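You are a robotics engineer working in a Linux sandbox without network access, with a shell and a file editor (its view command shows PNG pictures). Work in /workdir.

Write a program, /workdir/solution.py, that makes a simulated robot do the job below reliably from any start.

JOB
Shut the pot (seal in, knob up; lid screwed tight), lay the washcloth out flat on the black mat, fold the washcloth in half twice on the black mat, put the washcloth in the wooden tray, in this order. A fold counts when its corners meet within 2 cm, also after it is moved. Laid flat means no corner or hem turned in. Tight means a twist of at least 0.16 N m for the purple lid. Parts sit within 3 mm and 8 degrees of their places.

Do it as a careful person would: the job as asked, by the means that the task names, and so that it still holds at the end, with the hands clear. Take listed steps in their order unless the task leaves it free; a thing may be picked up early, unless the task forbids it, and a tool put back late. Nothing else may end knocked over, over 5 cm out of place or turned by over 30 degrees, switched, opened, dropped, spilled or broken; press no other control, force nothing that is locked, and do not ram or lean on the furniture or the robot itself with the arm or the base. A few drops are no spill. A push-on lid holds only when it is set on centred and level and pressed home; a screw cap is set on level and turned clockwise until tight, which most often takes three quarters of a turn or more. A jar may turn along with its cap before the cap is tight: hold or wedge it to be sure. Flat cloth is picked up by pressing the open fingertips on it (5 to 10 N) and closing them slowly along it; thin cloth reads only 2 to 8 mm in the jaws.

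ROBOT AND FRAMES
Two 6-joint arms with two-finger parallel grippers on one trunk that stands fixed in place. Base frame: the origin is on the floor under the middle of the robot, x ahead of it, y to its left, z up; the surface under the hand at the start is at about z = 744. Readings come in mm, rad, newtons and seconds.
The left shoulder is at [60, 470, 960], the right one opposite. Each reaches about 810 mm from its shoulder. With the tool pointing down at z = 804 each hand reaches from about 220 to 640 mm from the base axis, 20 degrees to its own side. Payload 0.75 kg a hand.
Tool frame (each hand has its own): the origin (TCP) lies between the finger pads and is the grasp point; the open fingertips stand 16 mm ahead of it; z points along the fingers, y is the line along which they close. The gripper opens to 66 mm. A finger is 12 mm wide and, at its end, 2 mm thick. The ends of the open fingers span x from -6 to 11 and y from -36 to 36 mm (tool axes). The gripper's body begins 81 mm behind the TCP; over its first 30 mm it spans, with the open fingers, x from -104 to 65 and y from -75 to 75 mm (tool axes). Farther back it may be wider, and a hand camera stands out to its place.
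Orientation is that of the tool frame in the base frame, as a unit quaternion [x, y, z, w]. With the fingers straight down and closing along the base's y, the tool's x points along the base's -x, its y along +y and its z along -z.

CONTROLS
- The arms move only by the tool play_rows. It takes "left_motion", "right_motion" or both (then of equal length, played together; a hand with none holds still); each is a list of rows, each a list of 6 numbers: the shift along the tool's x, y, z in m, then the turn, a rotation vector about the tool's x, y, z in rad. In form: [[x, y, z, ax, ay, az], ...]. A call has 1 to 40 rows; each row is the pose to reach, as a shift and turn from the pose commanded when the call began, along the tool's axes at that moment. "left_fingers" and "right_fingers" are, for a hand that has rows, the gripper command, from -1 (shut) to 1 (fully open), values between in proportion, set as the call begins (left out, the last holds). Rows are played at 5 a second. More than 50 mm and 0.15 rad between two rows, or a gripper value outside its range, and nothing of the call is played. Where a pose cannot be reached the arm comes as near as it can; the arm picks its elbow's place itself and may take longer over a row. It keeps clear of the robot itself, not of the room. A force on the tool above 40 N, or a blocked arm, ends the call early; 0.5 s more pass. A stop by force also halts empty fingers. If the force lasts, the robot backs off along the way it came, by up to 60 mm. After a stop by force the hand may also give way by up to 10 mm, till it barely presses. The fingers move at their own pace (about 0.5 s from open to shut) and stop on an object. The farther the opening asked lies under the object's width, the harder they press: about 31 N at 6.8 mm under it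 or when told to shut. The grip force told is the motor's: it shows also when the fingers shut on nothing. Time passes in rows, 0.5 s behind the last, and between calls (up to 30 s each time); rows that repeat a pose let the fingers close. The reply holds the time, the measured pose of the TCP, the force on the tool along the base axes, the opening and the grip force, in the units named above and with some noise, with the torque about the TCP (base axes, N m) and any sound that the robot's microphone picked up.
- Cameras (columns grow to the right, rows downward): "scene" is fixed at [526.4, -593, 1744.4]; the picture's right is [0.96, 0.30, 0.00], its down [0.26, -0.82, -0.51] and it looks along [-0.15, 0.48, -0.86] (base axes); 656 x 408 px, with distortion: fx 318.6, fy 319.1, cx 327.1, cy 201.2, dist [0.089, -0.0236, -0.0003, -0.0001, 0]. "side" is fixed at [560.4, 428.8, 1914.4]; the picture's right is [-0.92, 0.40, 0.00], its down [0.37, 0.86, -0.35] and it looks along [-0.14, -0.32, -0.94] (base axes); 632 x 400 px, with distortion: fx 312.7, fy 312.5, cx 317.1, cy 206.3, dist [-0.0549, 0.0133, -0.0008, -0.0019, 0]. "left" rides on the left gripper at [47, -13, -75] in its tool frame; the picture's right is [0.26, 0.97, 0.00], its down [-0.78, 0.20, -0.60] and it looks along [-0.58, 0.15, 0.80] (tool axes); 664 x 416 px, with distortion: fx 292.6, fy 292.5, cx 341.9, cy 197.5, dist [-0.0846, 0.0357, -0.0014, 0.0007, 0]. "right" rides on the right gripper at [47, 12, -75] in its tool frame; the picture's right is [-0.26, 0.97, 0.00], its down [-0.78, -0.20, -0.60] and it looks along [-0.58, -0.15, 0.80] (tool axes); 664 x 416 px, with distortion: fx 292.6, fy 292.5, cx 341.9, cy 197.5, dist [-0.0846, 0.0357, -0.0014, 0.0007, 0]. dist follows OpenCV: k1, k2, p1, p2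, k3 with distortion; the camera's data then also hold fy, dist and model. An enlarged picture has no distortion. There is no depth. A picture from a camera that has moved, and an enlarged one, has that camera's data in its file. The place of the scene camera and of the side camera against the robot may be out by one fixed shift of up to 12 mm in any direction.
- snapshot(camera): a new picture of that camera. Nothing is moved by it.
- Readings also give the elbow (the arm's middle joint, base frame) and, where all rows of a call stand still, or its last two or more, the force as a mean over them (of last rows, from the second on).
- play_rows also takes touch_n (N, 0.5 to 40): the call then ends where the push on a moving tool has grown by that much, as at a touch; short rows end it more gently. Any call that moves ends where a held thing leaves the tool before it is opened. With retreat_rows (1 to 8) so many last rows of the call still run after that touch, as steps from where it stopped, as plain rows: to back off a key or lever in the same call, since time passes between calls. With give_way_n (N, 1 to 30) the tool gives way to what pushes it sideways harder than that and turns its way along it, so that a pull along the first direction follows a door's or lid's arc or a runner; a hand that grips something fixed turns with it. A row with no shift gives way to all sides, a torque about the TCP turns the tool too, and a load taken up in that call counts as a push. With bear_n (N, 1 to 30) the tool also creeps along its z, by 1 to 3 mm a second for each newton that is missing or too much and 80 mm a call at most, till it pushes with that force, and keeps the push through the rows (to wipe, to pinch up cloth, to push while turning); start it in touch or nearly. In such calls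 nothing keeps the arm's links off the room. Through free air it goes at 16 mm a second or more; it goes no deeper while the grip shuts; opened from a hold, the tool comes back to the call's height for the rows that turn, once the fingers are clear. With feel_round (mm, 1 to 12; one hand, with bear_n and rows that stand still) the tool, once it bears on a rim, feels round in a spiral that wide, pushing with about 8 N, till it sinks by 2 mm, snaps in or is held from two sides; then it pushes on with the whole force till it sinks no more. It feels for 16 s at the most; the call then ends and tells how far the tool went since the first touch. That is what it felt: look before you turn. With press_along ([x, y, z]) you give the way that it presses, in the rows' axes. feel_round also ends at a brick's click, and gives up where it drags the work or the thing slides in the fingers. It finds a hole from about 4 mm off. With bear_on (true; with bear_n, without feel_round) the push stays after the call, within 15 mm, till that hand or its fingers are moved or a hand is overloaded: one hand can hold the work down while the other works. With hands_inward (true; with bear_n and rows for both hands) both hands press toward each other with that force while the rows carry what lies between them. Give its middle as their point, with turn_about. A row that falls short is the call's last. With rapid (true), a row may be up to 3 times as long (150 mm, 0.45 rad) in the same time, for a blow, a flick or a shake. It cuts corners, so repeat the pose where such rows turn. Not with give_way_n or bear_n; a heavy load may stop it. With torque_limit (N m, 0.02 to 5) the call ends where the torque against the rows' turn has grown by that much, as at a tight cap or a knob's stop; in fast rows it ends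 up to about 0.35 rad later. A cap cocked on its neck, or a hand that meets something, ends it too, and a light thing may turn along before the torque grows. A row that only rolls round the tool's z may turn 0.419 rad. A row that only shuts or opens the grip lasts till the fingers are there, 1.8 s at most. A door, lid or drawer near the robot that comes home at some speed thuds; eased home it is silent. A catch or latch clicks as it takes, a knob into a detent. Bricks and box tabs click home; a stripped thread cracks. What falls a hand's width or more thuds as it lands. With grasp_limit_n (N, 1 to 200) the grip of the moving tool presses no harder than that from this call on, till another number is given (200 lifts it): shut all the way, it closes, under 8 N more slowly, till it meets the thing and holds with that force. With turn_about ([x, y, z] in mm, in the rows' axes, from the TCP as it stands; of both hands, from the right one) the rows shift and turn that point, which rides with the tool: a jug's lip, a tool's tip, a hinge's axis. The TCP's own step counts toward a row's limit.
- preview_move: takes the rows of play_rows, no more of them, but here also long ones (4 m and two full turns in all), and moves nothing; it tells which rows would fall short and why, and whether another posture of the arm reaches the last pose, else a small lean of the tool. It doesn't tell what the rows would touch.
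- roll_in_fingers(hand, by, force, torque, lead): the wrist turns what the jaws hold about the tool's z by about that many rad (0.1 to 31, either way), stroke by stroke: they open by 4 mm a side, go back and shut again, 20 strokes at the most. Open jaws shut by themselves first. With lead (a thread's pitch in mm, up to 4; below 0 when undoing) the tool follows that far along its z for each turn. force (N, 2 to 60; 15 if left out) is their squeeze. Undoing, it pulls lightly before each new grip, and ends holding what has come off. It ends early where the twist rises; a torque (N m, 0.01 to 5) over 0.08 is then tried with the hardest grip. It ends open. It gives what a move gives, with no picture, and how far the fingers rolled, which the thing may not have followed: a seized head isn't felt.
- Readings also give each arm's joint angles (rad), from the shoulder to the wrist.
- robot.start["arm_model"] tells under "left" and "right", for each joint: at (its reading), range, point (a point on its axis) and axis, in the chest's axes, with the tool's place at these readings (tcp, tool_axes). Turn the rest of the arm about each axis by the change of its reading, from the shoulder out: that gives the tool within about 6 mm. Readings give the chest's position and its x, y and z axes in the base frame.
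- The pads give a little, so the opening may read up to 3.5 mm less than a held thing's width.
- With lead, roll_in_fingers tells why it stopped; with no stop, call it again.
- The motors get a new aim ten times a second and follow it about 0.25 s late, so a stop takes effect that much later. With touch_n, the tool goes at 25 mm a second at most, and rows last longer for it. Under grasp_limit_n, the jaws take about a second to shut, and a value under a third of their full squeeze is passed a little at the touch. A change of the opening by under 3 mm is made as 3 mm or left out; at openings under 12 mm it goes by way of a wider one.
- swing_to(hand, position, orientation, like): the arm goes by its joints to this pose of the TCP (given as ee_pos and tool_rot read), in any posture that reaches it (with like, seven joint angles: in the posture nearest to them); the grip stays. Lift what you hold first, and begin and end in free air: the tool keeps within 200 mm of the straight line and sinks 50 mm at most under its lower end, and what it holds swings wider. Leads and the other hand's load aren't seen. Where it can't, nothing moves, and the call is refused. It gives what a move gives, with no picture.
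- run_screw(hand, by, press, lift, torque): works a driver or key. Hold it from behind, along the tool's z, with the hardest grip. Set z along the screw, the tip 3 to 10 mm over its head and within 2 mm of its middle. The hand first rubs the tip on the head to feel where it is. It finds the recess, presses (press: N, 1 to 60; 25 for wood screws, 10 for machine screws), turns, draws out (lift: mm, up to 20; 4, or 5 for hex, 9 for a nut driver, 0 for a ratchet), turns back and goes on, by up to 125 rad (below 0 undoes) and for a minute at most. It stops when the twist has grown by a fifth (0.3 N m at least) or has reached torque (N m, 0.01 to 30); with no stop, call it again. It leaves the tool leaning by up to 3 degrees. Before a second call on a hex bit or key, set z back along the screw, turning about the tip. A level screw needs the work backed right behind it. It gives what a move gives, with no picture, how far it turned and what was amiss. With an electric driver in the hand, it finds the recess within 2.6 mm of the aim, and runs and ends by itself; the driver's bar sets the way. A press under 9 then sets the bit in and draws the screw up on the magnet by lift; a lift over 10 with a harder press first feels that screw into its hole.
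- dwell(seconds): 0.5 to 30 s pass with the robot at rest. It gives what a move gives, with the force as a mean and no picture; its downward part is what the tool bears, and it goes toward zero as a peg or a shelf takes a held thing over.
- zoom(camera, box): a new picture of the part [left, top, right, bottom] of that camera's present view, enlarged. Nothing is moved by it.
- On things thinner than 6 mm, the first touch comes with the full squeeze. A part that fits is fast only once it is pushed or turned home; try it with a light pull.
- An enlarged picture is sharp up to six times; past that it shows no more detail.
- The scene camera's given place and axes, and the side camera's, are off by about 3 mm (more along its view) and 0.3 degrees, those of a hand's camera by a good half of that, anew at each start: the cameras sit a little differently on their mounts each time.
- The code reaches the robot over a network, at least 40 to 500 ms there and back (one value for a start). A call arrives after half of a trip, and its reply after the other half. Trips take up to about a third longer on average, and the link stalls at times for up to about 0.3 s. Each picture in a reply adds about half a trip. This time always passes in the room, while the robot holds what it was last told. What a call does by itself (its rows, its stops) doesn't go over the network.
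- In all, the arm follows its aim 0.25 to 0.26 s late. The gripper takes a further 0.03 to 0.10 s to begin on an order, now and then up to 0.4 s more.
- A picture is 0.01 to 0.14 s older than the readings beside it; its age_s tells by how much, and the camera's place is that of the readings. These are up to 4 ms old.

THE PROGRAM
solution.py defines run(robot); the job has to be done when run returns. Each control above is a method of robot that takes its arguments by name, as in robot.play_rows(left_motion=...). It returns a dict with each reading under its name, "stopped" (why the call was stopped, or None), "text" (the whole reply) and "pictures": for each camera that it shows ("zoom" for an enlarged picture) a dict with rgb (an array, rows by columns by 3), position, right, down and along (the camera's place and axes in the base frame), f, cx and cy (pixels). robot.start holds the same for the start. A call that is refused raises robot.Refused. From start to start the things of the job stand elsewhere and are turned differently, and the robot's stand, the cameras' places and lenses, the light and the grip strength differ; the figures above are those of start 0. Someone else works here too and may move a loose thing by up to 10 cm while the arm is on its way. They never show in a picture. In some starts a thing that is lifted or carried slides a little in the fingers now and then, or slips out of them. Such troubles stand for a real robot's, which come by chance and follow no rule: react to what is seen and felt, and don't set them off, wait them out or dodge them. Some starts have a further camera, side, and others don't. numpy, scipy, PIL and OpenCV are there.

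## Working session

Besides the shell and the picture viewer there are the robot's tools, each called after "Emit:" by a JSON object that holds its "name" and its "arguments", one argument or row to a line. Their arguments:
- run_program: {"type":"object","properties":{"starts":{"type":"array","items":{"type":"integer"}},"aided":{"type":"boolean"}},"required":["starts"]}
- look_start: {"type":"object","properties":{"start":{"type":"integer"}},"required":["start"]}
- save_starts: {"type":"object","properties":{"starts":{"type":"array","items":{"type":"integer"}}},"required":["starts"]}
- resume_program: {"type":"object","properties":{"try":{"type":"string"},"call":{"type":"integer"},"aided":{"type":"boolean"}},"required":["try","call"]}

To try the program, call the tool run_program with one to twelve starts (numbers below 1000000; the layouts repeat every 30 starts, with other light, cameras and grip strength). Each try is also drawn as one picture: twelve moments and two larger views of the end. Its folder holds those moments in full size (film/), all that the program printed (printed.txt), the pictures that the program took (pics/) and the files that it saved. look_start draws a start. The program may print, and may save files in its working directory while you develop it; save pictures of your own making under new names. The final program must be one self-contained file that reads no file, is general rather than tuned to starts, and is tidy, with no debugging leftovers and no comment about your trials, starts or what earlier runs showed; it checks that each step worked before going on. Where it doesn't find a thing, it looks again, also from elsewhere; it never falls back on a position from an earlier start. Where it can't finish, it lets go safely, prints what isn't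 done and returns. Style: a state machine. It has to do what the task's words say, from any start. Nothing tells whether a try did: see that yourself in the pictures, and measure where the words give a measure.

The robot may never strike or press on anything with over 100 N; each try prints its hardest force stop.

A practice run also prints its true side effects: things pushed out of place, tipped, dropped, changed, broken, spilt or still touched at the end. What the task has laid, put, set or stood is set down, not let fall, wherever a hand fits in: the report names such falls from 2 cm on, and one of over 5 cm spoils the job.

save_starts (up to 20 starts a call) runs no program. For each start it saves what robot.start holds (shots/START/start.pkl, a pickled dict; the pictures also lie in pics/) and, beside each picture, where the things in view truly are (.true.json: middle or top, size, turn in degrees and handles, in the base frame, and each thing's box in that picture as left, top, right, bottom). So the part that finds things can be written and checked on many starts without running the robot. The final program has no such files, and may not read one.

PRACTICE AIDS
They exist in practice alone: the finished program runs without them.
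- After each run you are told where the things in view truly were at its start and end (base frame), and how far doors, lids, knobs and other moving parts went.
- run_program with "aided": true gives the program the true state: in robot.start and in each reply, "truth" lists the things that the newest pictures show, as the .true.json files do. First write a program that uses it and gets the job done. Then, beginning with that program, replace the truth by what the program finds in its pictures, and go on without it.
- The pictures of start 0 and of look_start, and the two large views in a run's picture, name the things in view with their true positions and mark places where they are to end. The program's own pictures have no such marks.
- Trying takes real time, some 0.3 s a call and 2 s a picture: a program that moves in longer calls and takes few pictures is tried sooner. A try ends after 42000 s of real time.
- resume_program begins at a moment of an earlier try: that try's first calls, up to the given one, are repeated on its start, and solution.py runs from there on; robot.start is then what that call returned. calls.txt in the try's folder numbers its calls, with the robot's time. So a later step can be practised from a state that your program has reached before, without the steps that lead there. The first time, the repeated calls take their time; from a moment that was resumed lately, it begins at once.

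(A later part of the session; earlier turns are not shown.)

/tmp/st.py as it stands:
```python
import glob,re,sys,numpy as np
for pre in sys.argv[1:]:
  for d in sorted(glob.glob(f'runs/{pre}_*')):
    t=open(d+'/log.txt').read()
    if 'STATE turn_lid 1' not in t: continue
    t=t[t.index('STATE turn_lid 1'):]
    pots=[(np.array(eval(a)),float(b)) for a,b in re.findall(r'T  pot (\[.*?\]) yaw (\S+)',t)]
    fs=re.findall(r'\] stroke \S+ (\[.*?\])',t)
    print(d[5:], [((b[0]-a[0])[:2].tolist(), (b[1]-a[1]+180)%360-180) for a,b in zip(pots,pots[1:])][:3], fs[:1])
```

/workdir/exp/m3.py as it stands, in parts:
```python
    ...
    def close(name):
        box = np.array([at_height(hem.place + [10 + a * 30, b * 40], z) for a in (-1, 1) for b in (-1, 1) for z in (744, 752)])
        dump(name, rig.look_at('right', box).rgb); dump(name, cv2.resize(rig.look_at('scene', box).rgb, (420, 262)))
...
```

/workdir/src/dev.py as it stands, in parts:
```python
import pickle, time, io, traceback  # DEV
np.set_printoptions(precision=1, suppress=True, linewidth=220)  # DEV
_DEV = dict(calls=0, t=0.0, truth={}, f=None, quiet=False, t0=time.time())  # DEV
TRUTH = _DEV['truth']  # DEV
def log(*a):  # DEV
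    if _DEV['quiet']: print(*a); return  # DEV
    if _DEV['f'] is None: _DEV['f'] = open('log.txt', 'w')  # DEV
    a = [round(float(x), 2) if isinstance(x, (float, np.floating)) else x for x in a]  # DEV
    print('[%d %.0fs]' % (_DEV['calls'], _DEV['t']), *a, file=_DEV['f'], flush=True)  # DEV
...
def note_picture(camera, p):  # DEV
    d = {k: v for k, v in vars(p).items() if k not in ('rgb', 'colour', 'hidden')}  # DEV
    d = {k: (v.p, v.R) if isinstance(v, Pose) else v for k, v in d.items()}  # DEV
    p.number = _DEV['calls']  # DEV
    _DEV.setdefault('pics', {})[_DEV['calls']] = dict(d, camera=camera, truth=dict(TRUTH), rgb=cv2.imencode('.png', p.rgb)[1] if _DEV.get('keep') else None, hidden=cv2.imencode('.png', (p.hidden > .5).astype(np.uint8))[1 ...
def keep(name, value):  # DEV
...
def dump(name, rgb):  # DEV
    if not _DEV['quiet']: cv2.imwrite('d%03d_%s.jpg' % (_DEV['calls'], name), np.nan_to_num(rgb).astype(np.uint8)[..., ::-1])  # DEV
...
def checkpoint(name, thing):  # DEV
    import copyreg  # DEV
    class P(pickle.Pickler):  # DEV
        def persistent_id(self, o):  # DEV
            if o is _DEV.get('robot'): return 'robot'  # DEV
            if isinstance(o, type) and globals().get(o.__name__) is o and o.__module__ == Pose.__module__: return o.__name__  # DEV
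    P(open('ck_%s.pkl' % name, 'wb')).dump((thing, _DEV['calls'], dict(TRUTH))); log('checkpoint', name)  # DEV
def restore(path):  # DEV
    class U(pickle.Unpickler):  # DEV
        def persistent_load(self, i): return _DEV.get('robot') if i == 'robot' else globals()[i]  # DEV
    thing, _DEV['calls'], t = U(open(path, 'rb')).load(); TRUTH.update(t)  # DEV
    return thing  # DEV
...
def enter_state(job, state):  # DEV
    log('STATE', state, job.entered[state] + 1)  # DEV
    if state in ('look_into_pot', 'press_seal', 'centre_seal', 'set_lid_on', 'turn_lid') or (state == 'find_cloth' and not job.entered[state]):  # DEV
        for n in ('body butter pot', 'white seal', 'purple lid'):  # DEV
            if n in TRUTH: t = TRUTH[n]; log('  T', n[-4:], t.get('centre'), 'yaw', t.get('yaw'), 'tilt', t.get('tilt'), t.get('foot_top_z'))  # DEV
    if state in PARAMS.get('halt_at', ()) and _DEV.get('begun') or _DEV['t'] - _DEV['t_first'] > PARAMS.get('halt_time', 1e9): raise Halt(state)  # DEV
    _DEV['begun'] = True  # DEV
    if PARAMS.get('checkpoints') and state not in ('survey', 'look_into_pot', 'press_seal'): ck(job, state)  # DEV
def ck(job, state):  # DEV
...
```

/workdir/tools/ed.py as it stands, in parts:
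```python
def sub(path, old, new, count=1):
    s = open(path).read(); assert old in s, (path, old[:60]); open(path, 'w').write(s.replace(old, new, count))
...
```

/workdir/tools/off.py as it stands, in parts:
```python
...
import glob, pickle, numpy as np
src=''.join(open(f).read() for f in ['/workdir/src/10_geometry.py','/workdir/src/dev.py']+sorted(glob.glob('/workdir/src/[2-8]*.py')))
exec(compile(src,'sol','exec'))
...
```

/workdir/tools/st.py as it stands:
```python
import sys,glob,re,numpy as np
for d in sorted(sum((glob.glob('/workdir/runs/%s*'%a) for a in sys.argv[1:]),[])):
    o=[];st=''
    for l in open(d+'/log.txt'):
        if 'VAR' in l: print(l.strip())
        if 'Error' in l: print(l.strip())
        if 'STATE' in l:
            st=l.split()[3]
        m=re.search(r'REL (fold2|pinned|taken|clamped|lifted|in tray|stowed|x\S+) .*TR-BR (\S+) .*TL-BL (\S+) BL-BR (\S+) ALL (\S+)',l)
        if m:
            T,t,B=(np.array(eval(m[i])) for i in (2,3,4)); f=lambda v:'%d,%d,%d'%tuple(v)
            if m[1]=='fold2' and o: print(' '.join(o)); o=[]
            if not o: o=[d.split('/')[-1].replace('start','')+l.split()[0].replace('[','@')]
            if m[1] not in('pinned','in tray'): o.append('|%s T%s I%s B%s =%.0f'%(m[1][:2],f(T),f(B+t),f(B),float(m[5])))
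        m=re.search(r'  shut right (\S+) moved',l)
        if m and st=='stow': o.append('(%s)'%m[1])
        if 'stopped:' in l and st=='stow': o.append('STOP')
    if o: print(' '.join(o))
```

```bash
cd /workdir; python3 tools/br.py 185 186; python3 tools/st.py 185 186; grep -h stroked runs/18[56]*/log.txt
```

```text
185_start43 FileNotFoundError: [Errno 2] No such file or directory: '/workdir/runs/183_start43/ck_256_stow.pkl'
186_start43 FileNotFoundError: [Errno 2] No such file or directory: '/workdir/runs/183_start43/ck_256_stow.pkl'
FileNotFoundError: [Errno 2] No such file or directory: '/workdir/runs/183_start43/ck_256_stow.pkl'
FileNotFoundError: [Errno 2] No such file or directory: '/workdir/runs/183_start43/ck_256_stow.pkl'
```

```bash
cd /workdir; du -sh . runs shots; for d in runs/183*; do echo $d $(ls $d/ck_*stow* 2>/dev/null | xargs -n1 basename) $(ls $d/ck_*.pkl 2>/dev/null | wc -l); done 2>/dev/null; ls -la runs/183_start43/*.pkl | head -5; ls runs | wc -l; du -sc runs/*/ck_*.pkl | tail -1;  du -sc runs/*/pics.pkl | tail -1
```

```text
46G	.
runs/183_start30 0
runs/183_start32 0
runs/183_start34 0
runs/183_start36 0
runs/183_start37 0
runs/183_start39 0
runs/183_start41 0
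runs/183_start42 0
runs/183_start43 0
runs/183_start44 0
runs/183_start45 0
runs/183_start47 0
-rw-r--r-- 1 agent agent 186933 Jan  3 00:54 runs/183_start43/lags.pkl
326
43756380	total
3086316	total
```

```bash
cd /workdir; rm -f runs/*/ck_*.pkl runs/*/ck.idx; du -sh .; PYTHONPATH=tools python3 - <<'EOF'
from ed import *
D='/workdir/src/dev.py'
sub(D, "import pickle, time, io, traceback", "import pickle, time, io, traceback, gzip")
sub(D, "    P(open('ck_%s.pkl' % name, 'wb')).dump((thing, _DEV['calls'], dict(TRUTH))); log('checkpoint', name)  # DEV\n", "    f = gzip.open('ck_%s.pkl' % name, 'wb', 1); P(f).dump((thing, _DEV['calls'], dict(TRUTH))); f.close(); log('checkpoint', name)  # DEV\n")
sub(D, "U(open(path, 'rb'))", "U(gzip.open(path, 'rb'))")
sub(D, "rgb=cv2.imencode('.png', p.rgb)[1]", "rgb=cv2.imencode('.jpg', p.rgb, [cv2.IMWRITE_JPEG_QUALITY, 93])[1]")
sub(D, "state not in ('survey', 'look_into_pot', 'press_seal')", "state not in ('survey', 'look_into_pot', 'press_seal', 'judge_cloth', 'look_into_tray', 'turn_lid')")
EOF
grep -n "class Plan" -A22 src/20_picture.py; sed -n 1,30p src/20_picture.py
```

```text
4.0G	.
54:class Plan:
55-    """A level grid on which pictures are laid out as seen from above."""
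56-
57-    def __init__(self, centre, half, step):
58-        half = np.broadcast_to(half, 2)
59-        self.corner = np.asarray(centre, float)[:2] + half
60-        self.step = float(step)
61-        self.shape = tuple(np.round(2 * half / step).astype(int) + 1)
62-        rows, columns = np.indices(self.shape)
63-        self.xy = self.place(np.dstack([columns, rows]))
64-
65-    def place(self, cells):
66-        return self.corner - self.step * np.asarray(cells, float)[..., ::-1]
67-
68-    def cell(self, xy):
69-        return ((self.corner - np.asarray(xy, float)[..., :2]) / self.step)[..., ::-1]
70-
71-    def draw(self, picture, z, image=None):
72-        return picture.sample(picture.project(at_height(self.xy, z)), image)
73-
74-
75-def disc(radius):
76-    size = 2 * int(round(radius)) + 1
class Picture:
    """A camera picture. Its colours are (blue, green, light) log ratios to the table's."""

    def __init__(self, data, table_colour=None):
        self.rgb = np.asarray(data["rgb"])
        self.pose = Pose(data["position"], np.column_stack([data[k] for k in ("right", "down", "along")]))
        self.focal = np.array([data["f"], data.get("fy", data["f"])], float)
        self.centre = np.array([data["cx"], data["cy"]], float)
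        self.distortion = np.array(data.get("dist", np.zeros(5)), float)
        self.size = np.array(self.rgb.shape[1::-1])
        smooth = cv2.GaussianBlur(self.rgb.astype(np.float32), (0, 0), 0.8) + 3
        red, green, blue = np.log(smooth).transpose(2, 0, 1)
        colour = np.dstack([blue - red, green - (red + blue) / 2, np.log(smooth.mean(axis=2))])
        if table_colour is None:
            lit = colour[colour[..., 2] > np.log(45)]
            table_colour = np.median(lit[lit[:, 0] > np.percentile(lit[:, 0], 98) - 0.15], axis=0)
        self.table_colour = table_colour
        self.colour = (colour - table_colour).astype(np.float32)
        self.hidden = np.zeros(self.rgb.shape[:2], np.float32)

    def project(self, points, pose=None):
        """Pixels of base-frame points; far outside the picture for those out of view."""
        pose = pose or self.pose
        local = (np.asarray(points, float) - pose.p) @ pose.R
        depth = np.maximum(local[..., 2], 1e-3)
        x, y = np.clip(local[..., 0] / depth, -2, 2), np.clip(local[..., 1] / depth, -2, 2)
        k1, k2, p1, p2, k3 = self.distortion
        r2 = x * x + y * y
        gain = np.maximum(1 + r2 * (k1 + r2 * (k2 + r2 * k3)), 0.7)
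        bent = np.stack([x * gain + 2 * p1 * x * y + p2 * (r2 + 2 * x * x),
```

```bash
cd /workdir && ls && wc -l src/* && cat mk build
```

```text
__pycache__
build
exp
lg
mk
old
pics
queue.txt
rl
runs
sh
shots
show
solution.py
src
src_ctx11
src_ctx13
src_ctx15
src_ctx16
src_ctx18
src_ctx19
src_ctx20a
src_ctx20b
src_ctx21a
src_ctx22a
src_ctx22b
src_ctx8
start0
tools
v
viz
   111 src/10_geometry.py
   201 src/20_picture.py
   326 src/30_arm.py
    81 src/40_survey.py
    89 src/50_rounds.py
   239 src/55_pot.py
   272 src/60_clothview.py
    33 src/62_tray.py
   285 src/70_hand.py
   500 src/75_cloth.py
   196 src/90_main.py
   144 src/dev.py
  2477 total
#!/bin/bash
# dev build: mk 'key=value, ...' [extra files]
cd /workdir; P="$1"; shift
(cat src/10_geometry.py src/dev.py src/[2-9]*.py "$@"; echo "PARAMS.update(dict($P))  # DEV") > solution.py; python3 -m py_compile solution.py
#!/bin/bash
# final build
cd /workdir; cat src/[1-9]*.py | grep -v '# DEV$' > solution.py; python3 -m py_compile solution.py; wc -l solution.py
```

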